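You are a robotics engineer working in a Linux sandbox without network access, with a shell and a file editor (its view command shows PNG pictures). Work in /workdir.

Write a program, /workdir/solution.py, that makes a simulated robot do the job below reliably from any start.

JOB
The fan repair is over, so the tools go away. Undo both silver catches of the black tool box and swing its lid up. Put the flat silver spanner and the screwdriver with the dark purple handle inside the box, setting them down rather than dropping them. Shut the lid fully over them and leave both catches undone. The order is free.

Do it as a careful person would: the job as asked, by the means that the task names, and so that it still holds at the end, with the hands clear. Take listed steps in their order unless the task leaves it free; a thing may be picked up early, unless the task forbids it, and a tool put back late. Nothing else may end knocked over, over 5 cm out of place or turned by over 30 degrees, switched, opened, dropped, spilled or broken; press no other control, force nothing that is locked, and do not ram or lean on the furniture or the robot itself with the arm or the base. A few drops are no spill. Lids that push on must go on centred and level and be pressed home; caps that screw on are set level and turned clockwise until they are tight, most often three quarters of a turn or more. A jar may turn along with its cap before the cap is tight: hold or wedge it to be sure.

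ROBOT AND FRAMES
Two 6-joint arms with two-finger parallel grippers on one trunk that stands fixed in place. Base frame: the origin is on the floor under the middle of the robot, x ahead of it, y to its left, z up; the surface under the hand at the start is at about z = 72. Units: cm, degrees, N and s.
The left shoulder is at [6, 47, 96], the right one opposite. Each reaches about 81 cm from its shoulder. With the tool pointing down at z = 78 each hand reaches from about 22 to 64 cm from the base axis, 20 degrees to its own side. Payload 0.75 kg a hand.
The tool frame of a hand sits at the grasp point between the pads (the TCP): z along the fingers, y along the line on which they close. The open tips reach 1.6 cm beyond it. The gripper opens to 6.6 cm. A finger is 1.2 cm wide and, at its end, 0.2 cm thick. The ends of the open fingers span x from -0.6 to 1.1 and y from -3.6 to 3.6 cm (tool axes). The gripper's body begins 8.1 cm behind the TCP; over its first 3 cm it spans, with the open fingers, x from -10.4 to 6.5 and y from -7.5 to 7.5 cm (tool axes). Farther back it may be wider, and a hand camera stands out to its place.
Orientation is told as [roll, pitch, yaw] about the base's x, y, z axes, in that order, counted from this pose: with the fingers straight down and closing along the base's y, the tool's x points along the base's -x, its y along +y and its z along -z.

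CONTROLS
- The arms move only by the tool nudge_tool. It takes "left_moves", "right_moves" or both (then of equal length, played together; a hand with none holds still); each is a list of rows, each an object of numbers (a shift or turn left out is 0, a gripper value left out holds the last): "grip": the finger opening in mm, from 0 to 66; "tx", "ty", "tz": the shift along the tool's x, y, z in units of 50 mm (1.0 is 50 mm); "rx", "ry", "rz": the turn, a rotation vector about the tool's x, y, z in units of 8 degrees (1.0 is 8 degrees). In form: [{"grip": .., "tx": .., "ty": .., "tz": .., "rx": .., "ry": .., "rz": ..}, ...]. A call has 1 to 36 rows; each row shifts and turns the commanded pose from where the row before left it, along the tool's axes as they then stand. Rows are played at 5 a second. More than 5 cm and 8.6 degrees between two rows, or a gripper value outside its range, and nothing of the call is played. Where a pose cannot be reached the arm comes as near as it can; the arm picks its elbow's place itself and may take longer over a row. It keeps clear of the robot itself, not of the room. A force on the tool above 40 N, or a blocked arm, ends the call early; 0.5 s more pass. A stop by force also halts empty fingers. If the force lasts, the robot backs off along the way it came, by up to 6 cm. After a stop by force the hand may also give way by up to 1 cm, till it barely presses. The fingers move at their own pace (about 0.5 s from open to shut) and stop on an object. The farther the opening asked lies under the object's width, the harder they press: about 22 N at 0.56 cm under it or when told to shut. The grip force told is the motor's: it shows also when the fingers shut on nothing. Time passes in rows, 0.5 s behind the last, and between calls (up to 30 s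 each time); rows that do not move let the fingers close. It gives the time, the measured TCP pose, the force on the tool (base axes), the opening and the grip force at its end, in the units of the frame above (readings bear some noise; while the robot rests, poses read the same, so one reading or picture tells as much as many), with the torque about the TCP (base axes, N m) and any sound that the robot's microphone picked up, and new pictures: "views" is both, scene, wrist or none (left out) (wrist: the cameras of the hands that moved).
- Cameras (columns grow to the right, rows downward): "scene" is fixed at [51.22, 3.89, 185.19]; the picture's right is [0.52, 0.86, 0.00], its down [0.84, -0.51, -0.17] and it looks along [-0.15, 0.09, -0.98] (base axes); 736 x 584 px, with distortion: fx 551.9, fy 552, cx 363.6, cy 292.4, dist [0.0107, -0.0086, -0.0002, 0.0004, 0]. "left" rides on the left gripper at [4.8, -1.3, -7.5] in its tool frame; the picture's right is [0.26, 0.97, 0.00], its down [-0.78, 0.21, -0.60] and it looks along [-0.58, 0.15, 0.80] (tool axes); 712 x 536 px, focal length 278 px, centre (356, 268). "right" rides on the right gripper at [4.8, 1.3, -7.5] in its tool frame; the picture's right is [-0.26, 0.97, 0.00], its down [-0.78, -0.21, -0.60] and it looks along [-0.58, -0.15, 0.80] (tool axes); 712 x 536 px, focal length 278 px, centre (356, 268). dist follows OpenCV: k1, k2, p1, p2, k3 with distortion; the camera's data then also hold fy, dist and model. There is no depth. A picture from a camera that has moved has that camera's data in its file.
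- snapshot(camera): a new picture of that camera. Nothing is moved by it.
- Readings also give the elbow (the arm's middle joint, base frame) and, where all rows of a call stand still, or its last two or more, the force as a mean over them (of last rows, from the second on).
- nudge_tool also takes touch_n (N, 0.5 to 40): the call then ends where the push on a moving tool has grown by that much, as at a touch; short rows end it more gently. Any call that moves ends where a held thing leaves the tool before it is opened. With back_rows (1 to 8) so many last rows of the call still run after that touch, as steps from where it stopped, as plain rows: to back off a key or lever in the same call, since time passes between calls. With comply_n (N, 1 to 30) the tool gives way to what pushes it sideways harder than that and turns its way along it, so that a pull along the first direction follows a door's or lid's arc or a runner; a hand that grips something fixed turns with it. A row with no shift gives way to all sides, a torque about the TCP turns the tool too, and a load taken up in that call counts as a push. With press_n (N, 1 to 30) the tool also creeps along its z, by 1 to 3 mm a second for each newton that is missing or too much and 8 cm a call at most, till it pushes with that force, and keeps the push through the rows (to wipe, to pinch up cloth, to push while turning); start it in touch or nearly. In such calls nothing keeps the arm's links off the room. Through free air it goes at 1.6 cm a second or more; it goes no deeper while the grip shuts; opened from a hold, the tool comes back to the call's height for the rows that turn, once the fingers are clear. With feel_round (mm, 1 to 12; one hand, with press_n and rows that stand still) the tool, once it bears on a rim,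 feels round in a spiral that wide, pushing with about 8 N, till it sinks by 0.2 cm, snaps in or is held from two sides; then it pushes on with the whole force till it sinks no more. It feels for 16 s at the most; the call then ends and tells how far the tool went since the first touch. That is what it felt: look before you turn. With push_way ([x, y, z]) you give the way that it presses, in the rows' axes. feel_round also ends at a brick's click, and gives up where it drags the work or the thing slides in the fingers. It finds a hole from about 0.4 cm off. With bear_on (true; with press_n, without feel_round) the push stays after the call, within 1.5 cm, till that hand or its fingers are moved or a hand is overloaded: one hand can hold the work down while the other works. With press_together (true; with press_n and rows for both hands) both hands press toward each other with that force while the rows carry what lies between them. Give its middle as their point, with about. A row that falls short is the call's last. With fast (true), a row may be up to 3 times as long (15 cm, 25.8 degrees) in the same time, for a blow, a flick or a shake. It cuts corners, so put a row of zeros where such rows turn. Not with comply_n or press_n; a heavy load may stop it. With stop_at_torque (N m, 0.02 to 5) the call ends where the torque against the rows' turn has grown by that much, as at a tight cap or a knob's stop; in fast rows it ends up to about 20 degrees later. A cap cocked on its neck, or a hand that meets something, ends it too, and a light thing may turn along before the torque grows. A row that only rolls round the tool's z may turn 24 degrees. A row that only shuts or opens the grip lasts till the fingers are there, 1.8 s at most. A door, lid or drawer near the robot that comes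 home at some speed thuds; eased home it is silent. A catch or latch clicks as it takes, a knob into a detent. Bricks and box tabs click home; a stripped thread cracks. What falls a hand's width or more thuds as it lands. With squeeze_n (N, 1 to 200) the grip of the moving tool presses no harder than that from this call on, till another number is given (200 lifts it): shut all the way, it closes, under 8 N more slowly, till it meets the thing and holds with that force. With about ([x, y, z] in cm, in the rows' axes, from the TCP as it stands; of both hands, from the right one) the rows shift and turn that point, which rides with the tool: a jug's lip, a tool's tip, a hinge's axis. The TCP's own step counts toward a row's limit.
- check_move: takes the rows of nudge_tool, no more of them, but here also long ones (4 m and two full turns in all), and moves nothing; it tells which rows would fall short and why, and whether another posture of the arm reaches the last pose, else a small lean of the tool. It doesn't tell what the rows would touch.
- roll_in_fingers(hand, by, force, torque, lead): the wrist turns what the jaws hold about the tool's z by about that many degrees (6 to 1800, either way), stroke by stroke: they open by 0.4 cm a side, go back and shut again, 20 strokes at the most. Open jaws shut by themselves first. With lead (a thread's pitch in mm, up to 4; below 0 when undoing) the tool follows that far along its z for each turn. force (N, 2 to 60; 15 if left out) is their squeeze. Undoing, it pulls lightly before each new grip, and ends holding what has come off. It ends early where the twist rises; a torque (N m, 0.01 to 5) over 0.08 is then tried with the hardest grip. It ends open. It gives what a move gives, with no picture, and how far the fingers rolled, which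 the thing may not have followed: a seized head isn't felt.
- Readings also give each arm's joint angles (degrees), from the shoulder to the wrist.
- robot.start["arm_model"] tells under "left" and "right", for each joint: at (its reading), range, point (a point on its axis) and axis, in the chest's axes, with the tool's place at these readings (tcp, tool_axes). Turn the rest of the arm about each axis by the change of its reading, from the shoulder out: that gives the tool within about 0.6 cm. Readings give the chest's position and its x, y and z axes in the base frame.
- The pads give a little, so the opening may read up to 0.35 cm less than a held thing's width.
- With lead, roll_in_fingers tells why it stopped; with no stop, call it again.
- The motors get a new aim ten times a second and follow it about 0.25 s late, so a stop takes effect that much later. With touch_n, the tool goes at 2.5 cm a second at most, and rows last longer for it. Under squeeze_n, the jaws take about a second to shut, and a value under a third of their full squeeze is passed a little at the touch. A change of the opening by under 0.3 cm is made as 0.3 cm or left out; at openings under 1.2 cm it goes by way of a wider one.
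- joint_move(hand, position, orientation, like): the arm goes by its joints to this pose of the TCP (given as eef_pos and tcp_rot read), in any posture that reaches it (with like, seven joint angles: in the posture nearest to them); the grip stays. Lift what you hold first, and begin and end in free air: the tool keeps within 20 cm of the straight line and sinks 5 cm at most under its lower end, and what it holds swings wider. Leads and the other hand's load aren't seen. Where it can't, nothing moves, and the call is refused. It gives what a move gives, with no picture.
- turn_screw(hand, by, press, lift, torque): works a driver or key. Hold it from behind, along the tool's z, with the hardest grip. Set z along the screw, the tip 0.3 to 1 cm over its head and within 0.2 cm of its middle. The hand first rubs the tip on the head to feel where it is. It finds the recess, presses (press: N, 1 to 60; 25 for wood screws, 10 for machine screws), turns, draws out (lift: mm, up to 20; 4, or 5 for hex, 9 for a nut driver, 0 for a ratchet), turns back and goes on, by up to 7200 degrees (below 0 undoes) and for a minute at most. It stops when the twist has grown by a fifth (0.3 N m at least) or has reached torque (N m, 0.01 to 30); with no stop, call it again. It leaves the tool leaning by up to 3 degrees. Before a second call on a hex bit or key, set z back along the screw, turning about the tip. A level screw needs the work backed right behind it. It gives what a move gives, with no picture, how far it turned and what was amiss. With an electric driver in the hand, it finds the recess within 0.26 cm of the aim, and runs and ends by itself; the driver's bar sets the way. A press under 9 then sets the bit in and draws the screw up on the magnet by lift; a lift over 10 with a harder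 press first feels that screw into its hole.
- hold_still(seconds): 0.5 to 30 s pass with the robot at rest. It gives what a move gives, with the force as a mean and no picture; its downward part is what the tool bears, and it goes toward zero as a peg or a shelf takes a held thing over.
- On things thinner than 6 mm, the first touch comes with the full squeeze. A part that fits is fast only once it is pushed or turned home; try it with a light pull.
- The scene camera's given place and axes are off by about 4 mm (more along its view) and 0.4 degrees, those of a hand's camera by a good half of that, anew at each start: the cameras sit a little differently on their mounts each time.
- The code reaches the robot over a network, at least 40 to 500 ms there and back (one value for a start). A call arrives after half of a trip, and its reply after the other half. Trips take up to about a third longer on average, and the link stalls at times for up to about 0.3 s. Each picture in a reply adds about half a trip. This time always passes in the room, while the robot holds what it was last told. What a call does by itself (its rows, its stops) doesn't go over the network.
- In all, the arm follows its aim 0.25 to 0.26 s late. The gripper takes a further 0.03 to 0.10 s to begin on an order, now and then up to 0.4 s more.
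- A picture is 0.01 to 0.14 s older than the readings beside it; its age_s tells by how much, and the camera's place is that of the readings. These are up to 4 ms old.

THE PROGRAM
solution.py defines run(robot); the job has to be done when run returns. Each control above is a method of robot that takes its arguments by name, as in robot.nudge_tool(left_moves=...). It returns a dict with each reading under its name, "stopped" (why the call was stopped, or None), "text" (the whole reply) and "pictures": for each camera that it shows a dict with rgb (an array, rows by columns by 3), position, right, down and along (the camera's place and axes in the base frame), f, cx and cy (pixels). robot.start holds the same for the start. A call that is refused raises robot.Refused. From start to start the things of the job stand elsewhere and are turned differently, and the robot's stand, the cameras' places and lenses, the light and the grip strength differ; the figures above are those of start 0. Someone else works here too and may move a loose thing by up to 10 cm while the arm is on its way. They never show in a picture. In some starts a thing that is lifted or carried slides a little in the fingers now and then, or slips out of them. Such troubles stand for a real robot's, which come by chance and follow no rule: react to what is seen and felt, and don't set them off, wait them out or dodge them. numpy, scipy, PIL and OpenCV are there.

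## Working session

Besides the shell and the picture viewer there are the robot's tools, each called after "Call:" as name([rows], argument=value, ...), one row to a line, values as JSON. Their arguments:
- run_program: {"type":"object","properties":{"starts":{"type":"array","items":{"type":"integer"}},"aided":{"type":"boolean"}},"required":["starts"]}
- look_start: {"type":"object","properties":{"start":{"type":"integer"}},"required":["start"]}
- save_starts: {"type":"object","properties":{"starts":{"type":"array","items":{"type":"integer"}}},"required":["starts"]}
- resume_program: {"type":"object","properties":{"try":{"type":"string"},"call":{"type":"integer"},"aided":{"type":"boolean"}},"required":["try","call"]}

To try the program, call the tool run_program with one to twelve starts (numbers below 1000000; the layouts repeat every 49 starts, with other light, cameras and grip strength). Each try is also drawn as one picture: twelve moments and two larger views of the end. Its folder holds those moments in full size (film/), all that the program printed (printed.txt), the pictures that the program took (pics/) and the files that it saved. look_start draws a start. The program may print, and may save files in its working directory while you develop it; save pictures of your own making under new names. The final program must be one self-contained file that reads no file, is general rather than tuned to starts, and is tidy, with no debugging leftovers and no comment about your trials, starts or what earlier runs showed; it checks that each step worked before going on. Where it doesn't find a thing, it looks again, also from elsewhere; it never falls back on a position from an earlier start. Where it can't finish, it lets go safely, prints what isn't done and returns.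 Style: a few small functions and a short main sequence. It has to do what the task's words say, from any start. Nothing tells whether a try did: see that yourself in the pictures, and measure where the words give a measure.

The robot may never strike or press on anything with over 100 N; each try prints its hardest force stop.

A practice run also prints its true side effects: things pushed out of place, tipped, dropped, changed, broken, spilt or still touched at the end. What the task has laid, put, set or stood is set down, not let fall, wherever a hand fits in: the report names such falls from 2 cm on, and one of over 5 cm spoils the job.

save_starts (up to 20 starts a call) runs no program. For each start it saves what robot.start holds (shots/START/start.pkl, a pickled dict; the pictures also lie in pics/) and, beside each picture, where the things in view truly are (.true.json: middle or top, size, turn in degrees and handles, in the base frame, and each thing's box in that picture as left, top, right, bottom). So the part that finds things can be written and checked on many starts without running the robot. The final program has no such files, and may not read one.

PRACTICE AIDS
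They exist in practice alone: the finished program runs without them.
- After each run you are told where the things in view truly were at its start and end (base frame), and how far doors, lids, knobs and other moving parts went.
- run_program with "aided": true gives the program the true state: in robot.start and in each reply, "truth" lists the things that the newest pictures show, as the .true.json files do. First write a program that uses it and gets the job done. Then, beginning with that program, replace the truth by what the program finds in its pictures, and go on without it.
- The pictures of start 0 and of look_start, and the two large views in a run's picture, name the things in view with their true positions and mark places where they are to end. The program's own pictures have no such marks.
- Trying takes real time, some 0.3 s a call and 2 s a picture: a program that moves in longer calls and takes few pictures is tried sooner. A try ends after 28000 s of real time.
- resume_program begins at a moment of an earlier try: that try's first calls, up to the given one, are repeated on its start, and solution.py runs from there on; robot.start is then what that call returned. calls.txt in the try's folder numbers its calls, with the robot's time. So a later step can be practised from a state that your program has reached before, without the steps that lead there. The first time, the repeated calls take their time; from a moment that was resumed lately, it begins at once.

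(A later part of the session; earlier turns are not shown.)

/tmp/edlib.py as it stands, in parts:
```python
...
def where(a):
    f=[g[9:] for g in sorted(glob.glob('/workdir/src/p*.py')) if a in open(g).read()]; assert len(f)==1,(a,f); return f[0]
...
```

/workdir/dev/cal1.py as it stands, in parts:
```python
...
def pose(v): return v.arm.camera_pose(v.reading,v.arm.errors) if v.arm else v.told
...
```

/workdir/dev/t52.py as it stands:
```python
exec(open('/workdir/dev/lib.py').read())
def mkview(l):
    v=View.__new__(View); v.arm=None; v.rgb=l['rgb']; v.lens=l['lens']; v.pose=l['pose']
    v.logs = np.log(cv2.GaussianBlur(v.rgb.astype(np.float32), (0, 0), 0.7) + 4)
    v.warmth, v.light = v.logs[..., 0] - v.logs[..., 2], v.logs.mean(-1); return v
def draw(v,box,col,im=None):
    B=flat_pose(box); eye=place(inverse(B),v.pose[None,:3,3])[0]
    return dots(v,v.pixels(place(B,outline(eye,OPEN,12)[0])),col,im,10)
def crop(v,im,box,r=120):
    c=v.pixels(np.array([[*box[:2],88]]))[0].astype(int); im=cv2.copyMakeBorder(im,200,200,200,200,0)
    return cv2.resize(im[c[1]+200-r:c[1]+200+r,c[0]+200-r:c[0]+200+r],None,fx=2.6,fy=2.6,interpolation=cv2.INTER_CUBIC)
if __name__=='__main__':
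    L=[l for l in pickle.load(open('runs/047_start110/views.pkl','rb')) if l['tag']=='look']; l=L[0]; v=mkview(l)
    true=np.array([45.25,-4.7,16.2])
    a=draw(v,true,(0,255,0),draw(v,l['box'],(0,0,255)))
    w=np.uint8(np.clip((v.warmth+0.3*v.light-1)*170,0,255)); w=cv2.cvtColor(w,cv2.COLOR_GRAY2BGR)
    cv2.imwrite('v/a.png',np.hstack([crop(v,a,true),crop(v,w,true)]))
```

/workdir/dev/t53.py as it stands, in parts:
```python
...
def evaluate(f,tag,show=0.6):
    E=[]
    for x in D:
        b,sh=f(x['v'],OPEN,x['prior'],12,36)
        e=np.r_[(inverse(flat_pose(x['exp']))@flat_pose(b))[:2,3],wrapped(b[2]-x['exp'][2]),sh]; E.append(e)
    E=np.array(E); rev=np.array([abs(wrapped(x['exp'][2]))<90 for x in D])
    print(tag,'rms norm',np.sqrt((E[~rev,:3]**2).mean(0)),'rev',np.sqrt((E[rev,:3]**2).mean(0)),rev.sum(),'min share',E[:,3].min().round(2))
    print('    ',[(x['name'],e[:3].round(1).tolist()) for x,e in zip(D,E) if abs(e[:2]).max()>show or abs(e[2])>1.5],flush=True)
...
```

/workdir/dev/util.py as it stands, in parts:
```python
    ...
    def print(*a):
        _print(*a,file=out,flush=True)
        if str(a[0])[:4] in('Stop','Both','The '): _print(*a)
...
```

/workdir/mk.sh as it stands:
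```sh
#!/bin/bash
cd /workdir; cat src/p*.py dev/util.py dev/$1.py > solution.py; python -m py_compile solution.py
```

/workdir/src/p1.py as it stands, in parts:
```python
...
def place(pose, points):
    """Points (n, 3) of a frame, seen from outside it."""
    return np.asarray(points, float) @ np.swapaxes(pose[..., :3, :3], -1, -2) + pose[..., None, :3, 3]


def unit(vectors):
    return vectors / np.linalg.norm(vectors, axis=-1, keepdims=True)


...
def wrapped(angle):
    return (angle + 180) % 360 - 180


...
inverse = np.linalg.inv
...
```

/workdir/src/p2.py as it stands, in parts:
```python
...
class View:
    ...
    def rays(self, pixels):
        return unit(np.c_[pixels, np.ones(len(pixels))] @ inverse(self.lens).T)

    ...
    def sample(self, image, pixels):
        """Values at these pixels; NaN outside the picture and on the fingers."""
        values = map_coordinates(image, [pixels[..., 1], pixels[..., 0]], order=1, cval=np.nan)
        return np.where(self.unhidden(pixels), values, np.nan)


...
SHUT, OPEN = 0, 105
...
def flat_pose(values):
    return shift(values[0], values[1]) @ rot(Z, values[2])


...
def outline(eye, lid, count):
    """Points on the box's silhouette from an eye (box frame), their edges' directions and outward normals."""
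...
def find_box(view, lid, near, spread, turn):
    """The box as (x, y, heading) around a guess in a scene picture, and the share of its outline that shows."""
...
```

View /workdir/v/a.png

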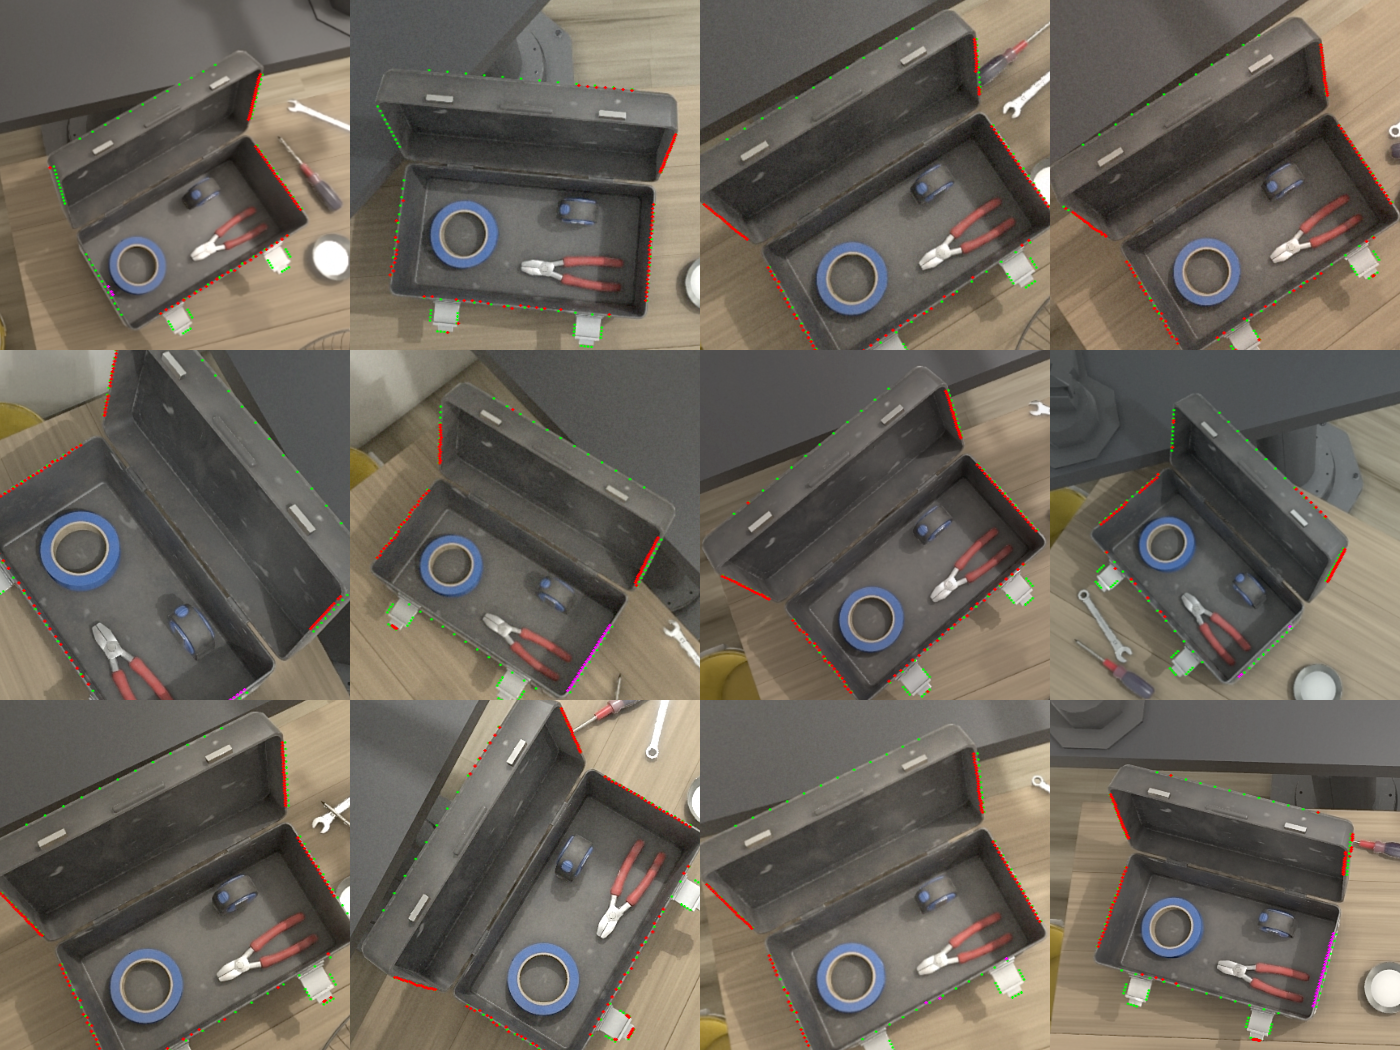

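```bash
cd /workdir && grep -n "look\|lid" runs/033_start16/trace.txt | head -40
```

```text
4: look [47.74 -1.64 10.64] 0 [0.89, 0.34]
6: look [47.46 -0.22 10.6 ] 0 [0.86, 0.34]
25:   slide_box r 191.7 err [-0.3 -0.1  0. ] gap 6.59 l 0.0 r 0.0 lid -0.0 box [46.5, -3.1, 78.1] 83.0 t0  
26:   slide_box r 197.7 err [-0.2 -0.1 -0.4] gap 6.59 l 0.0 r 0.0 lid -0.0 box [46.1, -3.4, 78.1] 74.0 t0  
27: look [ 46.03  -1.54 -16.62] 0 [0.85, 0.35]
28:   undo_catch r 220.6 err [ 0.1 -0.1  0.2] gap 0.0 l 99.8 r 0.0 lid -0.0 box [46.1, -3.3, 78.1] 74.0 t0 heard: click 
29:   undo_catch r 222.0 err [0.1 0.  0.1] gap 0.0 l 99.8 r 0.0 lid -0.0 box [46.1, -3.3, 78.1] 74.0 t0  
30:   slide_box l 243.0 err [ 0.   0.2 -0.2] gap 6.59 l 100.0 r 0.0 lid -0.0 box [45.5, -3.4, 78.1] 81.0 t0  
31:   slide_box l 250.4 err [-0.1  0.4 -0.6] gap 6.56 l 100.0 r 0.0 lid -0.0 box [47.3, -3.6, 78.1] 112.0 t0  
32:   slide_box l 252.4 err [-0.1  0.2 -0.7] gap 6.56 l 100.0 r 0.0 lid -0.0 box [47.3, -3.6, 78.1] 112.0 t0  
33: look [47.21 -1.85 22.28] 0 [0.88, 0.36]
34:   undo_catch l 278.8 err [-0.1 -0.  -0.1] gap 0.0 l 100.0 r 74.9 lid -0.0 box [47.3, -3.6, 78.1] 112.0 t0  
35:   undo_catch l 280.0 err [0.  0.  0.1] gap 0.0 l 100.0 r 74.9 lid -0.0 box [47.3, -3.6, 78.1] 112.0 t0  
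36:   undo_catch l 307.0 err [ 0.1  0.2 -0.1] gap 0.0 l 100.0 r 99.9 lid -0.0 box [47.3, -3.6, 78.1] 112.0 t0 heard: click 
37:   undo_catch l 308.2 err [ 0.1  0.1 -0.1] gap 0.0 l 100.0 r 99.9 lid -0.0 box [47.3, -3.6, 78.1] 112.0 t0  
38:   slide_box r 331.5 err [0.2 0.  0.3] gap 6.4 l 100.0 r 100.0 lid -0.0 box [47.9, -3.0, 78.1] 107.0 t0  
39:   slide_box r 335.1 err [-0.1 -0.2 -0.1] gap 6.4 l 100.0 r 100.0 lid -0.0 box [47.9, -3.0, 78.1] 107.0 t0  
40: look [47.81 -1.33 16.98] 0 [0.89, 0.35]
43:   swing_by_handle l 354.4 err [-0.1  0.  -0.1] gap 2.21 l 100.0 r 100.0 lid 0.2 box [47.9, -3.0, 78.1] 107.0 t0  
44:   swing_by_handle l 361.8 err [ 0.8  0.5 -0.7] gap 2.21 l 100.0 r 100.0 lid 33.3 box [47.6, -2.7, 78.1] 107.0 t0  
45:   swing_by_handle l 369.2 err [0.5 0.3 0.3] gap 2.21 l 100.0 r 100.0 lid 88.6 box [47.5, -2.9, 78.1] 107.0 t0  
46:   swing_by_handle l 371.0 err [0.  0.  0.2] gap 2.21 l 100.0 r 100.0 lid 99.6 box [47.5, -2.9, 78.1] 107.0 t0  
47:   swing_by_handle l 372.2 err [-0.3 -0.2 -0.2] gap 5.47 l 100.0 r 100.0 lid 101.8 box [47.5, -2.9, 78.1] 107.0 t0  
48: look [47.28 -0.95 17.4 ] 105 [0.63, 0.64]
50:== open the lid [47.28 -0.95 17.4 ]
71:   swing_by_handle l 510.1 err [ 0.1  0.1 -0.2] gap 2.21 l 100.0 r 100.0 lid 102.0 box [47.5, -2.9, 78.1] 107.0 t0  
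72:   swing_by_handle l 517.5 err [ 0.8  0.4 -0.5] gap 2.21 l 100.0 r 100.0 lid 39.1 box [47.5, -2.8, 78.1] 107.0 t0  
73:   swing_by_handle l 524.9 err [ 0.1  0.5 -0.9] gap 2.21 l 100.0 r 100.0 lid -0.0 box [47.3, -2.5, 78.1] 107.0 t0  
74:   swing_by_handle l 527.1 err [-0.1  0.3 -0.2] gap 2.21 l 100.0 r 100.0 lid -0.0 box [47.5, -2.7, 78.1] 107.0 t0  
75:   swing_by_handle l 528.3 err [0.4 0.2 0.2] gap 5.44 l 100.0 r 100.0 lid -0.0 box [48.1, -2.7, 78.1] 108.0 t0  
76: look [47.97 -0.96 17.63] 0 [0.87, 0.35]
78:== shut the lid [47.97 -0.96 17.63]
79:Both tools are in the box, the lid is shut and the catches are undone.
```

```bash
cd /workdir && cat > dev/t55.py <<'EOF'
exec(open('/workdir/dev/t53.py').read().rsplit("if __name__",1)[0])
D=[x for x in D if x['name']!='033_start16']
W=0.3
def find_edges(view, box, lid, reach):
    points, edges, normals = outline(place(inverse(box), view.pose[None, :3, 3])[0], lid, 24)
    pixels = view.pixels(place(box, points))
    across = unit(view.pixels(place(box, points + 0.05 * normals)) - pixels)
    steps = np.arange(-reach - 1, reach + 1.1, 0.25)
    px=pixels[:, None] + steps[:, None] * across[:, None]
    profile = view.sample(view.warmth,px) + np.where(points[:,:1]>11,W,0.3)*view.sample(view.light, px)
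    rise = np.nan_to_num(profile[:, 8:] - profile[:, :-8])
    seen = rise.max(1) > 0.14
    return points[seen], edges[seen], view.rays(pixels + steps[4:-4][rise.argmax(1), None] * across)[seen]
for W in (0.3,0,-0.3):
    evaluate(find_box,str(W),0.4)
    n=[(find_edges(x['v'],flat_pose(x['exp']),OPEN,4)[0][:,0]>11).sum() for x in D]; print(np.percentile(n,[0,5,25,50,100]))
EOF
python dev/t55.py
```

```text
0.3 rms norm [0.12 0.17 0.43] rev [0.2  0.19 0.3 ] 24 min share 0.57
     [('032_start7', [-0.3, 0.6, -1.1]), ('047_start55', [-0.5, -0.2, 0.2])]
[ 0.  0.  1.  2. 46.]
0 rms norm [0.12 0.18 0.64] rev [0.15 0.2  0.29] 24 min share 0.57
     [('032_start7', [-0.2, 0.2, -2.8]), ('037_start10', [-0.3, -0.6, 0.1]), ('038_start10', [-0.2, -0.5, 0.5]), ('043_start10', [-0.2, -0.5, 0.1]), ('045_start50', [-0.1, -0.2, -1.9]), ('046_start65', [0.1, -0.5, 0.3])]
[32.  40.8 47.  48.  48. ]
-0.3 rms norm [0.12 0.18 0.64] rev [0.16 0.19 0.3 ] 24 min share 0.57
     [('032_start7', [-0.2, 0.2, -2.7]), ('037_start10', [-0.3, -0.5, 0.2]), ('038_start10', [-0.2, -0.5, 0.6]), ('043_start10', [-0.3, -0.5, 0.1]), ('045_start50', [-0.1, -0.2, -2.0]), ('046_start65', [0.1, -0.4, 0.4]), ('047_start118', [-0.0, 0.4, 0.5])]
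[45. 47. 48. 48. 48.]
```

```bash
cd /workdir && cat > dev/t56.py <<'EOF'
exec(open('/workdir/dev/t55.py').read().rsplit("for W in",1)[0])
W=0; ims=[]
for x in D:
    if x['name'] in ('032_start7','045_start50','043_start10','047_start110'):
        v=x['v']; b,_=find_box(v,OPEN,x['prior'],12,36); print(x['name'],b.round(2),x['exp'].round(2),x['prior'])
        im=draw(v,x['exp'],(0,255,0)); im=draw(v,b,(0,0,255),im); ims.append(crop(v,im,b,140))
cv2.imwrite('v/a.png',np.vstack([np.hstack(ims[:2]),np.hstack(ims[2:])]))
EOF
python dev/t56.py; grep -n "look\|lid 1[0-9][0-9]\|lid 9" runs/045_start50/trace.txt | sed -n 1,24p | cut -c1-150
```

```text
032_start7 [ 45.01 -16.86 179.93] [ 44.8  -16.67 182.68] [ 45.7  -16.47 182.68]
043_start10 [ 50.66 -13.32 177.81] [ 50.4  -13.79 177.73] [ 51.2  -13.79 176.73]
045_start50 [ 46.09  -6.05 171.53] [ 45.99  -6.27 173.46] [ 46.19  -6.27 173.46]
047_start110 [45.03 -4.67 15.96] [45.21 -4.67 15.95] [45.74 -4.65 15.39]
27:   swing_by_rim r 242.6 err [-0.1 -0.2 -0.1] gap 3.98 l 100.0 r 100.0 lid 105.0 box [45.7, -6.2, 78.1] -96.0 t0  
28:   swing_by_rim r 244.1 err [-0.1 -0.1 -0.2] gap 3.98 l 100.0 r 100.0 lid 105.0 box [45.7, -6.2, 78.1] -96.0 t0  
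29: look [ 46.29  -6.54 173.53] 105 [0.63, 0.85]
41: look [ 46.31  -6.77 174.37] 105 [0.62, 0.86]
42: look [ 46.3   -6.49 173.29] 105 [0.64, 0.86]
52: look [ 46.3   -6.71 174.13] 105 [0.63, 0.86]
53: look [ 46.29  -6.5  173.4 ] 105 [0.64, 0.86]
63: look [ 46.31  -6.79 174.39] 105 [0.62, 0.85]
66: look [ 46.3   -6.44 173.14] 105 [0.65, 0.87]
70: look [ 46.1   -6.23 174.58] 0 [0.82, 0.29]
```

View /workdir/v/a.png

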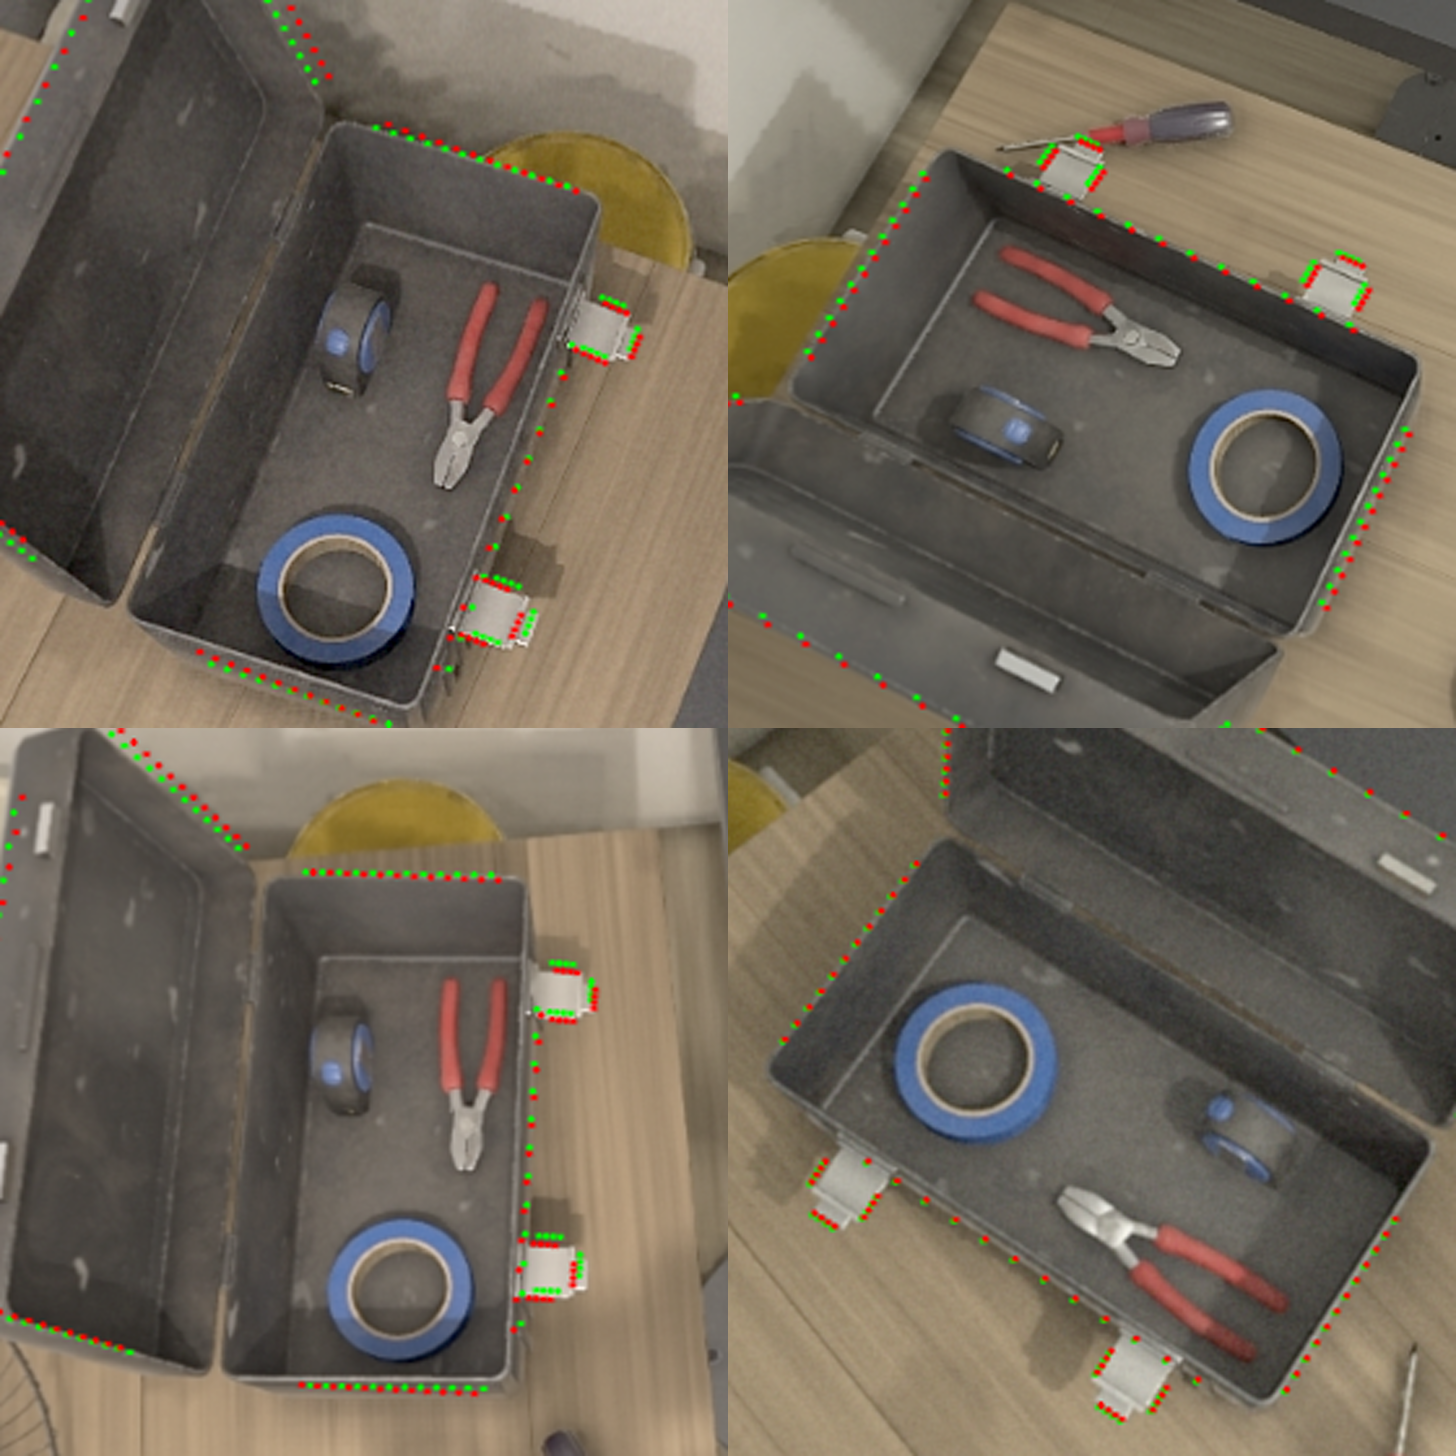

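```bash
cd /workdir && cat > dev/t57.py <<'EOF'
exec(open('/workdir/dev/t53.py').read().rsplit("if __name__",1)[0])
rng=np.random.default_rng(0); out=[]
for x in D:
    if x['name']=='033_start16': continue
    E=[]
    for k in range(4):
        b,sh=find_box(x['v'],OPEN,x['prior']+rng.uniform(-1.5,1.5,3),12,36)
        E.append(np.r_[(inverse(flat_pose(x['exp']))@flat_pose(b))[:2,3],wrapped(b[2]-x['exp'][2]),sh])
    E=np.array(E); out.append(E)
    if abs(E[:,:2]).max()>0.55 or abs(E[:,2]).max()>1.3: print(x['name'],E.round(1).tolist(),flush=True)
out=np.concatenate(out); print(np.sqrt((out**2).mean(0)),out[:,3].min())
EOF
time python dev/t57.py
```

```text
032_start7 [[-0.4, 0.1, 0.5, 0.7], [-0.2, 0.4, -2.0, 0.7], [-0.4, 0.1, 0.5, 0.6], [-0.4, 0.1, 0.5, 0.7]]
037_start10 [[-0.3, -0.4, 0.1, 0.8], [-0.3, -0.3, 0.1, 0.8], [-0.3, -0.5, 0.1, 0.8], [-0.3, -0.6, 0.1, 0.8]]
047_start110 [[-0.2, 0.0, 0.3, 0.6], [-0.5, -0.1, 1.4, 0.6], [-0.2, 0.1, 0.2, 0.7], [-0.4, -0.0, 0.8, 0.7]]
[0.15 0.17 0.4  0.77] 0.5482847690582275
real	0m44.520s
user	0m43.259s
sys	0m0.593s
```

```bash
cd /workdir && ./mk.sh e20 && awk 'length>120' src/p*.py | wc -l
```

```text
0
```

Call:
run_program(starts=[110,98,103,108,112,115,116,117,120,121,123,126], aided=true)

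```text
start 110: the program ran to its end; ended at 663 s after 189 calls; force stops 0; side effects: none; picture: runs/048_start110/film.png
truly, at the start (base frame, cm): left tool box catch middle [58.0, -15.2, 84.3], turned to 0.0 degrees (shut 0.0, open 100.0); right tool box catch middle [55.7, 7.1, 84.3], turned to 0.0 degrees (shut 0.0, open 100.0); tool box lid middle [45.7, -5.2, 88.7], turned to -0.0 degrees (shut 0.0, open 105.0); spanner middle [25.7, 26.4, 72.4], turned -95.0 degrees; tool box middle [45.6, -5.2, 78.1], turned 96.0 degrees; cross-head screwdriver middle [27.4, 3.9, 73.5], turned 107.0 degrees
truly, at the end (base frame, cm): left tool box catch middle [59.1, -12.8, 81.4], turned to 100.0 degrees (shut 0.0, open 100.0); right tool box catch middle [54.0, 9.0, 81.4], turned to 100.0 degrees (shut 0.0, open 100.0); tool box lid middle [44.4, -4.7, 88.7], turned to -0.0 degrees (shut 0.0, open 105.0); spanner middle [44.8, 0.9, 73.2], turned 114.0 degrees; tool box middle [44.4, -4.8, 78.1], turned 103.0 degrees; cross-head screwdriver middle [40.4, 0.6, 73.7], turned 102.0 degrees
truly, parts that move: left tool box catch turns from 0 (shut) to 100 (open) degrees: 0 at the start, 0 to 100 on the way, 100 at the end; right tool box catch turns from 0 (shut) to 100 (open) degrees: 0 at the start, 0 to 100 on the way, 100 at the end; tool box lid turns from 0 (shut) to 105 (open) degrees: -0 at the start, -0 to 105 on the way, -0 at the end; rim ring clip turns from 0 (shut) to 80 (open) degrees: 80 at the start, 80 to 80 on the way, 80 at the end; left table drawer slides from 0 (shut) to 300 (open) mm: 0 at the start, 0 to 0 on the way, 0 at the end
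Both tools are in the box, the lid is shut and the catches are undone.

start 98: the program ran to its end; ended at 798 s after 224 calls; force stops 5, the hardest at 40 N; side effects: none; picture: runs/048_start98/film.png
truly, at the start (base frame, cm): left tool box catch middle [34.6, 1.2, 84.3], turned to 0.0 degrees (shut 0.0, open 100.0); right tool box catch middle [34.6, -21.2, 84.3], turned to 0.0 degrees (shut 0.0, open 100.0); tool box lid middle [45.8, -10.0, 88.7], turned to -0.0 degrees (shut 0.0, open 105.0); spanner middle [35.7, 32.0, 72.4], turned -126.0 degrees; tool box middle [45.9, -10.0, 78.1], turned -90.0 degrees; cross-head screwdriver middle [27.9, -8.3, 73.5], turned -88.0 degrees
truly, at the end (base frame, cm): left tool box catch middle [35.2, 3.5, 81.4], turned to 100.0 degrees (shut 0.0, open 100.0); right tool box catch middle [34.3, -18.9, 81.4], turned to 100.0 degrees (shut 0.0, open 100.0); tool box lid middle [47.2, -8.2, 88.7], turned to -0.0 degrees (shut 0.0, open 105.0); spanner middle [50.7, -6.2, 72.8], turned -122.0 degrees; tool box middle [47.3, -8.2, 78.1], turned -92.0 degrees; cross-head screwdriver middle [49.6, -12.6, 73.6], turned -114.0 degrees
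truly, parts that move: left tool box catch turns from 0 (shut) to 100 (open) degrees: 0 at the start, 0 to 100 on the way, 100 at the end; right tool box catch turns from 0 (shut) to 100 (open) degrees: 0 at the start, 0 to 100 on the way, 100 at the end; tool box lid turns from 0 (shut) to 105 (open) degrees: -0 at the start, -0 to 105 on the way, -0 at the end; rim ring clip turns from 0 (shut) to 80 (open) degrees: 80 at the start, 80 to 80 on the way, 80 at the end
Both tools are in the box, the lid is shut and the catches are undone.

start 103: the program ran to its end; ended at 501 s after 149 calls; force stops 0; side effects: none; picture: runs/048_start103/film.png
truly, at the start (base frame, cm): left tool box catch middle [38.5, 1.3, 84.3], turned to 0.0 degrees (shut 0.0, open 100.0); right tool box catch middle [40.0, -21.0, 84.3], turned to 0.0 degrees (shut 0.0, open 100.0); tool box lid middle [50.4, -9.1, 88.7], turned to -0.0 degrees (shut 0.0, open 105.0); spanner middle [38.6, 30.8, 72.4], turned -32.0 degrees; tool box middle [50.5, -9.1, 78.1], turned -86.0 degrees; cross-head screwdriver middle [30.0, 9.3, 73.5], turned -103.0 degrees
truly, at the end (base frame, cm): left tool box catch middle [37.1, 0.1, 81.4], turned to 100.0 degrees (shut 0.0, open 100.0); right tool box catch middle [39.3, -22.2, 81.4], turned to 100.0 degrees (shut 0.0, open 100.0); tool box lid middle [50.6, -9.9, 88.7], turned to -0.0 degrees (shut 0.0, open 105.0); spanner middle [56.2, -4.0, 72.8], turned -101.0 degrees; tool box middle [50.7, -9.9, 78.1], turned -84.0 degrees; cross-head screwdriver middle [53.4, -9.2, 74.1], turned -115.0 degrees
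truly, parts that move: left tool box catch turns from 0 (shut) to 100 (open) degrees: 0 at the start, 0 to 100 on the way, 100 at the end; right tool box catch turns from 0 (shut) to 100 (open) degrees: 0 at the start, 0 to 100 on the way, 100 at the end; tool box lid turns from 0 (shut) to 105 (open) degrees: -0 at the start, -0 to 105 on the way, -0 at the end; right table drawer slides from 0 (shut) to 300 (open) mm: 0 at the start, 0 to 0 on the way, 0 at the end; left table drawer slides from 0 (shut) to 300 (open) mm: 0 at the start, 0 to 0 on the way, 0 at the end; rim ring clip turns from 0 (shut) to 80 (open) degrees: 80 at the start, 80 to 80 on the way, 80 at the end
Both tools are in the box, the lid is shut and the catches are undone.

start 108: the program ran to its end; ended at 506 s after 154 calls; force stops 0; side effects: none; picture: runs/048_start108/film.png
truly, at the start (base frame, cm): left tool box catch middle [40.5, -1.6, 84.3], turned to 0.0 degrees (shut 0.0, open 100.0); right tool box catch middle [39.3, -24.0, 84.3], turned to 0.0 degrees (shut 0.0, open 100.0); tool box lid middle [51.1, -13.4, 88.7], turned to -0.0 degrees (shut 0.0, open 105.0); spanner middle [32.4, 26.3, 72.4], turned -5.0 degrees; tool box middle [51.2, -13.4, 78.1], turned -93.0 degrees; cross-head screwdriver middle [30.8, -8.3, 73.5], turned -118.0 degrees
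truly, at the end (base frame, cm): left tool box catch middle [38.4, -1.9, 81.4], turned to 100.0 degrees (shut 0.0, open 100.0); right tool box catch middle [37.6, -24.2, 81.4], turned to 100.0 degrees (shut 0.0, open 100.0); tool box lid middle [50.4, -13.5, 88.7], turned to -0.0 degrees (shut 0.0, open 105.0); spanner middle [54.4, -15.2, 72.8], turned 60.0 degrees; tool box middle [50.5, -13.5, 78.1], turned -92.0 degrees; cross-head screwdriver middle [52.7, -19.4, 74.2], turned -95.0 degrees
truly, parts that move: left tool box catch turns from 0 (shut) to 100 (open) degrees: 0 at the start, 0 to 100 on the way, 100 at the end; right tool box catch turns from 0 (shut) to 100 (open) degrees: 0 at the start, 0 to 100 on the way, 100 at the end; tool box lid turns from 0 (shut) to 105 (open) degrees: -0 at the start, -0 to 105 on the way, -0 at the end; right table drawer slides from 0 (shut) to 300 (open) mm: 0 at the start, 0 to 0 on the way, 0 at the end
Both tools are in the box, the lid is shut and the catches are undone.

start 112: the program ran to its end; ended at 457 s after 141 calls; force stops 0; side effects: none; picture: runs/048_start112/film.png
truly, at the start (base frame, cm): left tool box catch middle [36.4, 6.9, 84.3], turned to 0.0 degrees (shut 0.0, open 100.0); right tool box catch middle [35.8, -15.5, 84.3], turned to 0.0 degrees (shut 0.0, open 100.0); tool box lid middle [47.3, -4.6, 88.7], turned to -0.0 degrees (shut 0.0, open 105.0); spanner middle [32.4, 37.3, 72.4], turned -89.0 degrees; tool box middle [47.4, -4.6, 78.1], turned -91.0 degrees; cross-head screwdriver middle [32.8, -0.7, 73.5], turned -94.0 degrees
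truly, at the end (base frame, cm): left tool box catch middle [34.7, 6.7, 81.4], turned to 100.0 degrees (shut 0.0, open 100.0); right tool box catch middle [34.4, -15.7, 81.4], turned to 100.0 degrees (shut 0.0, open 100.0); tool box lid middle [47.0, -4.7, 88.7], turned to -0.0 degrees (shut 0.0, open 105.0); spanner middle [47.6, -3.8, 72.8], turned 150.0 degrees; tool box middle [47.1, -4.7, 78.1], turned -91.0 degrees; cross-head screwdriver middle [50.1, -8.1, 74.3], turned -106.0 degrees
truly, parts that move: left tool box catch turns from 0 (shut) to 100 (open) degrees: 0 at the start, 0 to 100 on the way, 100 at the end; right tool box catch turns from 0 (shut) to 100 (open) degrees: 0 at the start, 0 to 100 on the way, 100 at the end; tool box lid turns from 0 (shut) to 105 (open) degrees: -0 at the start, -0 to 105 on the way, -0 at the end; rim ring clip turns from 0 (shut) to 80 (open) degrees: 80 at the start, 80 to 80 on the way, 80 at the end
Both tools are in the box, the lid is shut and the catches are undone.

start 115: the program ran to its end; ended at 445 s after 137 calls; force stops 0; side effects: none; picture: runs/048_start115/film.png
truly, at the start (base frame, cm): left tool box catch middle [44.6, 6.2, 84.3], turned to 0.0 degrees (shut 0.0, open 100.0); right tool box catch middle [44.6, -16.2, 84.3], turned to 0.0 degrees (shut 0.0, open 100.0); tool box lid middle [55.8, -5.0, 88.7], turned to -0.0 degrees (shut 0.0, open 105.0); spanner middle [38.2, 25.3, 72.4], turned -43.0 degrees; tool box middle [55.9, -5.0, 78.1], turned -90.0 degrees; cross-head screwdriver middle [39.0, -6.5, 73.5], turned -113.0 degrees
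truly, at the end (base frame, cm): left tool box catch middle [43.0, 5.3, 81.4], turned to 100.0 degrees (shut 0.0, open 100.0); right tool box catch middle [43.2, -17.1, 81.4], turned to 100.0 degrees (shut 0.0, open 100.0); tool box lid middle [55.5, -5.8, 88.7], turned to -0.0 degrees (shut 0.0, open 105.0); spanner middle [56.5, -14.2, 72.8], turned 105.0 degrees; tool box middle [55.6, -5.8, 78.1], turned -90.0 degrees; cross-head screwdriver middle [55.9, -2.7, 73.7], turned 151.0 degrees
truly, parts that move: left tool box catch turns from 0 (shut) to 100 (open) degrees: 0 at the start, 0 to 100 on the way, 100 at the end; right tool box catch turns from 0 (shut) to 100 (open) degrees: 0 at the start, 0 to 100 on the way, 100 at the end; tool box lid turns from 0 (shut) to 105 (open) degrees: -0 at the start, -0 to 105 on the way, -0 at the end; right table drawer slides from 0 (shut) to 300 (open) mm: 0 at the start, 0 to 0 on the way, 0 at the end
Both tools are in the box, the lid is shut and the catches are undone.

start 116: the program ran to its end; ended at 463 s after 138 calls; force stops 0; side effects: none; picture: runs/048_start116/film.png
truly, at the start (base frame, cm): left tool box catch middle [39.6, 6.2, 84.3], turned to 0.0 degrees (shut 0.0, open 100.0); right tool box catch middle [39.6, -16.2, 84.3], turned to 0.0 degrees (shut 0.0, open 100.0); tool box lid middle [50.8, -5.0, 88.7], turned to -0.0 degrees (shut 0.0, open 105.0); spanner middle [31.6, 30.7, 72.4], turned 151.0 degrees; tool box middle [50.9, -5.0, 78.1], turned -90.0 degrees; cross-head screwdriver middle [30.1, 5.5, 73.5], turned 37.0 degrees
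truly, at the end (base frame, cm): left tool box catch middle [38.2, 5.5, 81.4], turned to 100.0 degrees (shut 0.0, open 100.0); right tool box catch middle [38.7, -16.9, 81.4], turned to 100.0 degrees (shut 0.0, open 100.0); tool box lid middle [50.9, -5.4, 88.7], turned to -0.0 degrees (shut 0.0, open 105.0); spanner middle [54.3, -7.9, 72.8], turned 78.0 degrees; tool box middle [51.0, -5.4, 78.1], turned -89.0 degrees; cross-head screwdriver middle [52.2, -11.2, 73.7], turned -87.0 degrees
truly, parts that move: left tool box catch turns from 0 (shut) to 100 (open) degrees: 0 at the start, 0 to 100 on the way, 100 at the end; right tool box catch turns from 0 (shut) to 100 (open) degrees: 0 at the start, 0 to 100 on the way, 100 at the end; tool box lid turns from 0 (shut) to 105 (open) degrees: -0 at the start, -0 to 105 on the way, -0 at the end
Both tools are in the box, the lid is shut and the catches are undone.

start 117: the program ran to its end; ended at 522 s after 138 calls; force stops 0; side effects: spanner was dropped, not set down; picture: runs/048_start117/film.png
truly, at the start (base frame, cm): left tool box catch middle [39.6, 11.2, 84.3], turned to 0.0 degrees (shut 0.0, open 100.0); right tool box catch middle [39.6, -11.2, 84.3], turned to 0.0 degrees (shut 0.0, open 100.0); tool box lid middle [50.8, 0.0, 88.7], turned to -0.0 degrees (shut 0.0, open 105.0); spanner middle [42.2, 35.3, 72.4], turned 97.0 degrees; tool box middle [50.9, 0.0, 78.1], turned -90.0 degrees; cross-head screwdriver middle [33.8, 6.3, 73.5], turned -71.0 degrees
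truly, at the end (base frame, cm): left tool box catch middle [38.5, 11.8, 81.4], turned to 100.0 degrees (shut 0.0, open 100.0); right tool box catch middle [38.3, -10.6, 81.4], turned to 100.0 degrees (shut 0.0, open 100.0); tool box lid middle [50.8, 0.6, 88.7], turned to -0.0 degrees (shut 0.0, open 105.0); spanner middle [56.0, 1.6, 72.8], turned 67.0 degrees; tool box middle [50.9, 0.6, 78.1], turned -90.0 degrees; cross-head screwdriver middle [51.9, -3.2, 73.7], turned -106.0 degrees
truly, parts that move: left tool box catch turns from 0 (shut) to 100 (open) degrees: 0 at the start, 0 to 100 on the way, 100 at the end; right tool box catch turns from 0 (shut) to 100 (open) degrees: 0 at the start, 0 to 100 on the way, 100 at the end; tool box lid turns from 0 (shut) to 105 (open) degrees: -0 at the start, -0 to 105 on the way, -0 at the end; right table drawer slides from 0 (shut) to 300 (open) mm: 0 at the start, 0 to 0 on the way, 0 at the end; left table drawer slides from 0 (shut) to 300 (open) mm: 0 at the start, 0 to 0 on the way, 0 at the end; rim ring clip turns from 0 (shut) to 80 (open) degrees: 80 at the start, 80 to 80 on the way, 80 at the end
Both tools are in the box, the lid is shut and the catches are undone.

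start 120: the program ran to its end; ended at 552 s after 166 calls; force stops 0; side effects: none; picture: runs/048_start120/film.png
truly, at the start (base frame, cm): left tool box catch middle [39.9, 5.0, 84.3], turned to 0.0 degrees (shut 0.0, open 100.0); right tool box catch middle [40.1, -17.4, 84.3], turned to 0.0 degrees (shut 0.0, open 100.0); tool box lid middle [51.2, -6.1, 88.7], turned to -0.0 degrees (shut 0.0, open 105.0); spanner middle [43.1, 27.4, 72.4], turned -132.0 degrees; tool box middle [51.3, -6.1, 78.1], turned -90.0 degrees; cross-head screwdriver middle [28.6, -3.5, 73.5], turned 117.0 degrees
truly, at the end (base frame, cm): left tool box catch middle [38.4, 4.0, 81.4], turned to 100.0 degrees (shut 0.0, open 100.0); right tool box catch middle [39.2, -18.4, 81.4], turned to 100.0 degrees (shut 0.0, open 100.0); tool box lid middle [51.2, -6.7, 88.7], turned to -0.0 degrees (shut 0.0, open 105.0); spanner middle [54.5, -6.6, 72.8], turned -117.0 degrees; tool box middle [51.3, -6.7, 78.1], turned -88.0 degrees; cross-head screwdriver middle [54.9, -11.8, 73.7], turned -94.0 degrees
truly, parts that move: left tool box catch turns from 0 (shut) to 100 (open) degrees: 0 at the start, 0 to 100 on the way, 100 at the end; right tool box catch turns from 0 (shut) to 100 (open) degrees: 0 at the start, 0 to 100 on the way, 100 at the end; tool box lid turns from 0 (shut) to 105 (open) degrees: -0 at the start, -0 to 105 on the way, -0 at the end; right table drawer slides from 0 (shut) to 300 (open) mm: 0 at the start, 0 to 0 on the way, 0 at the end; left table drawer slides from 0 (shut) to 300 (open) mm: 0 at the start, 0 to 0 on the way, 0 at the end; rim ring clip turns from 0 (shut) to 80 (open) degrees: 80 at the start, 80 to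 80 on the way, 80 at the end
Both tools are in the box, the lid is shut and the catches are undone.

start 121: the program ran to its end; ended at 439 s after 134 calls; force stops 0; side effects: none; picture: runs/048_start121/film.png
truly, at the start (base frame, cm): left tool box catch middle [41.3, -1.9, 84.3], turned to 0.0 degrees (shut 0.0, open 100.0); right tool box catch middle [43.8, -24.1, 84.3], turned to 0.0 degrees (shut 0.0, open 100.0); tool box lid middle [53.7, -11.7, 88.7], turned to -0.0 degrees (shut 0.0, open 105.0); spanner middle [48.3, 21.0, 72.4], turned 146.0 degrees; tool box middle [53.8, -11.7, 78.1], turned -84.0 degrees; cross-head screwdriver middle [30.5, -16.3, 73.5], turned -104.0 degrees
truly, at the end (base frame, cm): left tool box catch middle [39.9, -2.9, 81.4], turned to 100.0 degrees (shut 0.0, open 100.0); right tool box catch middle [42.9, -25.1, 81.4], turned to 100.0 degrees (shut 0.0, open 100.0); tool box lid middle [53.7, -12.3, 88.7], turned to -0.0 degrees (shut 0.0, open 105.0); spanner middle [56.9, -10.8, 72.8], turned 70.0 degrees; tool box middle [53.8, -12.3, 78.1], turned -82.0 degrees; cross-head screwdriver middle [54.0, -10.1, 74.2], turned 157.0 degrees
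truly, parts that move: left tool box catch turns from 0 (shut) to 100 (open) degrees: 0 at the start, 0 to 100 on the way, 100 at the end; right tool box catch turns from 0 (shut) to 100 (open) degrees: 0 at the start, 0 to 100 on the way, 100 at the end; tool box lid turns from 0 (shut) to 105 (open) degrees: -0 at the start, -0 to 105 on the way, -0 at the end; right table drawer slides from 0 (shut) to 300 (open) mm: 0 at the start, 0 to 0 on the way, 0 at the end; rim ring clip turns from 0 (shut) to 80 (open) degrees: 80 at the start, 80 to 80 on the way, 80 at the end
Both tools are in the box, the lid is shut and the catches are undone.

start 123: the program ran to its end; ended at 516 s after 141 calls; force stops 0; side effects: none; picture: runs/048_start123/film.png
truly, at the start (base frame, cm): left tool box catch middle [45.0, 3.8, 84.3], turned to 0.0 degrees (shut 0.0, open 100.0); right tool box catch middle [44.6, -18.6, 84.3], turned to 0.0 degrees (shut 0.0, open 100.0); tool box lid middle [56.0, -7.6, 88.7], turned to -0.0 degrees (shut 0.0, open 105.0); spanner middle [41.8, 22.0, 72.4], turned 94.0 degrees; tool box middle [56.1, -7.6, 78.1], turned -91.0 degrees; cross-head screwdriver middle [31.5, 7.5, 73.5], turned 108.0 degrees
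truly, at the end (base frame, cm): left tool box catch middle [43.5, 2.9, 81.4], turned to 100.0 degrees (shut 0.0, open 100.0); right tool box catch middle [43.5, -19.5, 81.4], turned to 100.0 degrees (shut 0.0, open 100.0); tool box lid middle [56.0, -8.3, 88.7], turned to -0.0 degrees (shut 0.0, open 105.0); spanner middle [55.9, -8.0, 72.8], turned -28.0 degrees; tool box middle [56.0, -8.3, 78.1], turned -90.0 degrees; cross-head screwdriver middle [58.5, -14.2, 74.4], turned -108.0 degrees
truly, parts that move: left tool box catch turns from 0 (shut) to 100 (open) degrees: 0 at the start, 0 to 100 on the way, 100 at the end; right tool box catch turns from 0 (shut) to 100 (open) degrees: 0 at the start, 0 to 100 on the way, 100 at the end; tool box lid turns from 0 (shut) to 105 (open) degrees: -0 at the start, -0 to 105 on the way, -0 at the end; right table drawer slides from 0 (shut) to 300 (open) mm: 0 at the start, 0 to 0 on the way, 0 at the end; left table drawer slides from 0 (shut) to 300 (open) mm: 0 at the start, 0 to 0 on the way, 0 at the end
Both tools are in the box, the lid is shut and the catches are undone.

start 126: the program ran to its end; ended at 467 s after 147 calls; force stops 0; side effects: none; picture: runs/048_start126/film.png
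truly, at the start (base frame, cm): left tool box catch middle [39.6, 11.2, 84.3], turned to 0.0 degrees (shut 0.0, open 100.0); right tool box catch middle [39.6, -11.2, 84.3], turned to 0.0 degrees (shut 0.0, open 100.0); tool box lid middle [50.8, 0.0, 88.7], turned to -0.0 degrees (shut 0.0, open 105.0); spanner middle [38.3, 32.8, 72.4], turned -18.0 degrees; tool box middle [50.9, 0.0, 78.1], turned -90.0 degrees; cross-head screwdriver middle [28.6, 16.5, 73.5], turned -42.0 degrees
truly, at the end (base frame, cm): left tool box catch middle [38.5, 12.2, 81.4], turned to 100.0 degrees (shut 0.0, open 100.0); right tool box catch middle [38.2, -10.2, 81.4], turned to 100.0 degrees (shut 0.0, open 100.0); tool box lid middle [50.8, 0.8, 88.7], turned to -0.0 degrees (shut 0.0, open 105.0); spanner middle [53.9, -2.6, 72.8], turned 60.0 degrees; tool box middle [50.9, 0.8, 78.1], turned -91.0 degrees
truly, parts that move: left tool box catch turns from 0 (shut) to 100 (open) degrees: 0 at the start, 0 to 100 on the way, 100 at the end; right tool box catch turns from 0 (shut) to 100 (open) degrees: 0 at the start, 0 to 100 on the way, 100 at the end; tool box lid turns from 0 (shut) to 105 (open) degrees: -0 at the start, -0 to 105 on the way, -0 at the end; right table drawer slides from 0 (shut) to 300 (open) mm: 0 at the start, 0 to 0 on the way, 0 at the end; left table drawer slides from 0 (shut) to 300 (open) mm: 0 at the start, 0 to 0 on the way, 0 at the end; rim ring clip turns from 0 (shut) to 80 (open) degrees: 80 at the start, 80 to 80 on the way, 80 at the end
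Both tools are in the box, the lid is shut and the catches are undone.
```

```bash
cd /workdir && sed -n '/== open the lid/,$p' runs/048_start117/trace.txt | cut -c1-200 | head -50; echo; cat dev/e20.py | head -80
```

```text
== open the lid [ 50.9    0.55 179.81]
 find spa None [42.3 35.7 96. ] 0.96
 next spa l [ 10 180] 0 -> [53.9 -2.5 72.4] 59 -30 14s
 find spa l [ 42.1  35.1 276. ] 1.17
   come_down l 313.6 err [0.2 0.  0.3] gap 3.17 ner [42.2, 35.3, 72.4] 97.0 t1 ver [40.5, 48.1, 73.3] -122.0 t30  
   take_up l 314.9 err [ 0.1  0.1 -0. ] gap 3.29 ner [42.2, 35.3, 72.4] 97.0 t1 ver [40.5, 48.1, 73.3] -122.0 t30  
   take_up l 316.1 err [ 0.1  0.  -0. ] gap 1.27 ner [42.4, 35.3, 72.4] 97.0 t1 ver [40.5, 48.1, 73.3] -122.0 t30  
MOVED spanner [42.1 35.4 85. ] [55.6  1.8 72.8] travel 324.9
TEXT ['left_force: [-1.3, 1.3, 0.3]', 'left_grip_force: 17.1', 'stopped in row 22 (left hand): the held thing left the tool; the commanded pose is now the measured one'] [ 45.  51.  50.   2.  48. -79.
   travel l 324.9 err [0.3 0.5 0.7] gap 0.0 ner [55.6, 1.8, 72.8] 65.0 t179 ver [40.5, 48.1, 73.3] -122.0 t30  NOT OK stopped in row 22 (left hand): the held thing left the tool; the commanded pose is
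 find spa None [ 37.9 -51.4 348. ] 0.4
 find spa l [ 58.4  27.6 345. ] 0.17
 find spa l [ 37.2 -22.  108. ] 0.88
 next spa r [-20   0] 0 -> [51.9 -6.9 72.4] 104 -10 26s
 find spa r [ 38.2  -0.3 333. ] 0.37
 find spa None [ 37.9 -51.4 348. ] 0.4
 find spa r [22.4 -3.5 87. ] 0.2
 find spa l [ 42.9  -8.9 222. ] 0.35
 find spa l [ 55.1   1.4 246. ] 0.42
 find spa r [ 55.2   2.2 246. ] 0.52
 find scr None [ 40.7  48.4 237. ] 0.61
 next scr l [-20   0] -5 -> [52.9 -4.  72.4] -105 20 16s
 find scr l [ 40.2  48.1 237. ] 1.47
   come_down l 444.5 err [-0.1 -0.   0.4] gap 4.22 ner [55.6, 1.8, 72.8] 65.0 t179 ver [40.5, 48.1, 73.3] -122.0 t30  
   take_up l 445.8 err [-0.   0.1  0. ] gap 4.3 ner [55.6, 1.8, 72.8] 65.0 t179 ver [40.5, 48.1, 73.3] -122.0 t30  
   take_up l 447.0 err [-0.  0.  0.] gap 2.86 ner [55.6, 1.8, 72.8] 65.0 t179 ver [40.3, 48.2, 73.3] -123.0 t30  
   come_down l 462.2 err [ 0.2 -0.2  0.6] gap 2.78 ner [55.9, 1.6, 72.8] 66.0 t179 ver [53.4, -3.9, 74.4] -105.0 t1  
   set_down l 464.7 err [ 0.2 -0.2  0.4] gap 4.42 ner [56.0, 1.6, 72.8] 67.0 t179 ver [53.1, -3.7, 74.4] -106.0 t3  
MOVED cross-head screwdriver [53.1 -3.7 74.4] [51.8 -3.2 73.7] go_up 467.9
 find scr l [ 51.6  -3.  252. ] 1.56
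saved s5 t 477.0
== put the tools in [ 50.91   0.55 179.83]
   swing_by_rim r 492.9 err [-0.  -0.  -0.6] gap 0.38 l 100.0 r 100.0 lid 73.4 box [51.1, 0.5, 78.1] -90.0 t0  
   swing_by_rim r 500.4 err [ 0.  -0.4 -0.5] gap 6.58 l 100.0 r 100.0 lid 31.0 box [50.9, 0.6, 78.1] -90.0 t0  
   swing_by_rim r 507.9 err [-0.1 -0.2 -0.1] gap 6.53 l 100.0 r 100.0 lid -0.0 box [50.9, 0.6, 78.1] -90.0 t0  
   swing_by_rim r 512.3 err [ 0.  -0.2  0. ] gap 6.53 l 100.0 r 100.0 lid -0.0 box [50.9, 0.6, 78.1] -90.0 t0  
saved s6 t 521.7
== shut the lid [ 51.06   0.64 180.01]
Both tools are in the box, the lid is shut and the catches are undone.

def run(robot):
    trace(); _run(robot)
```

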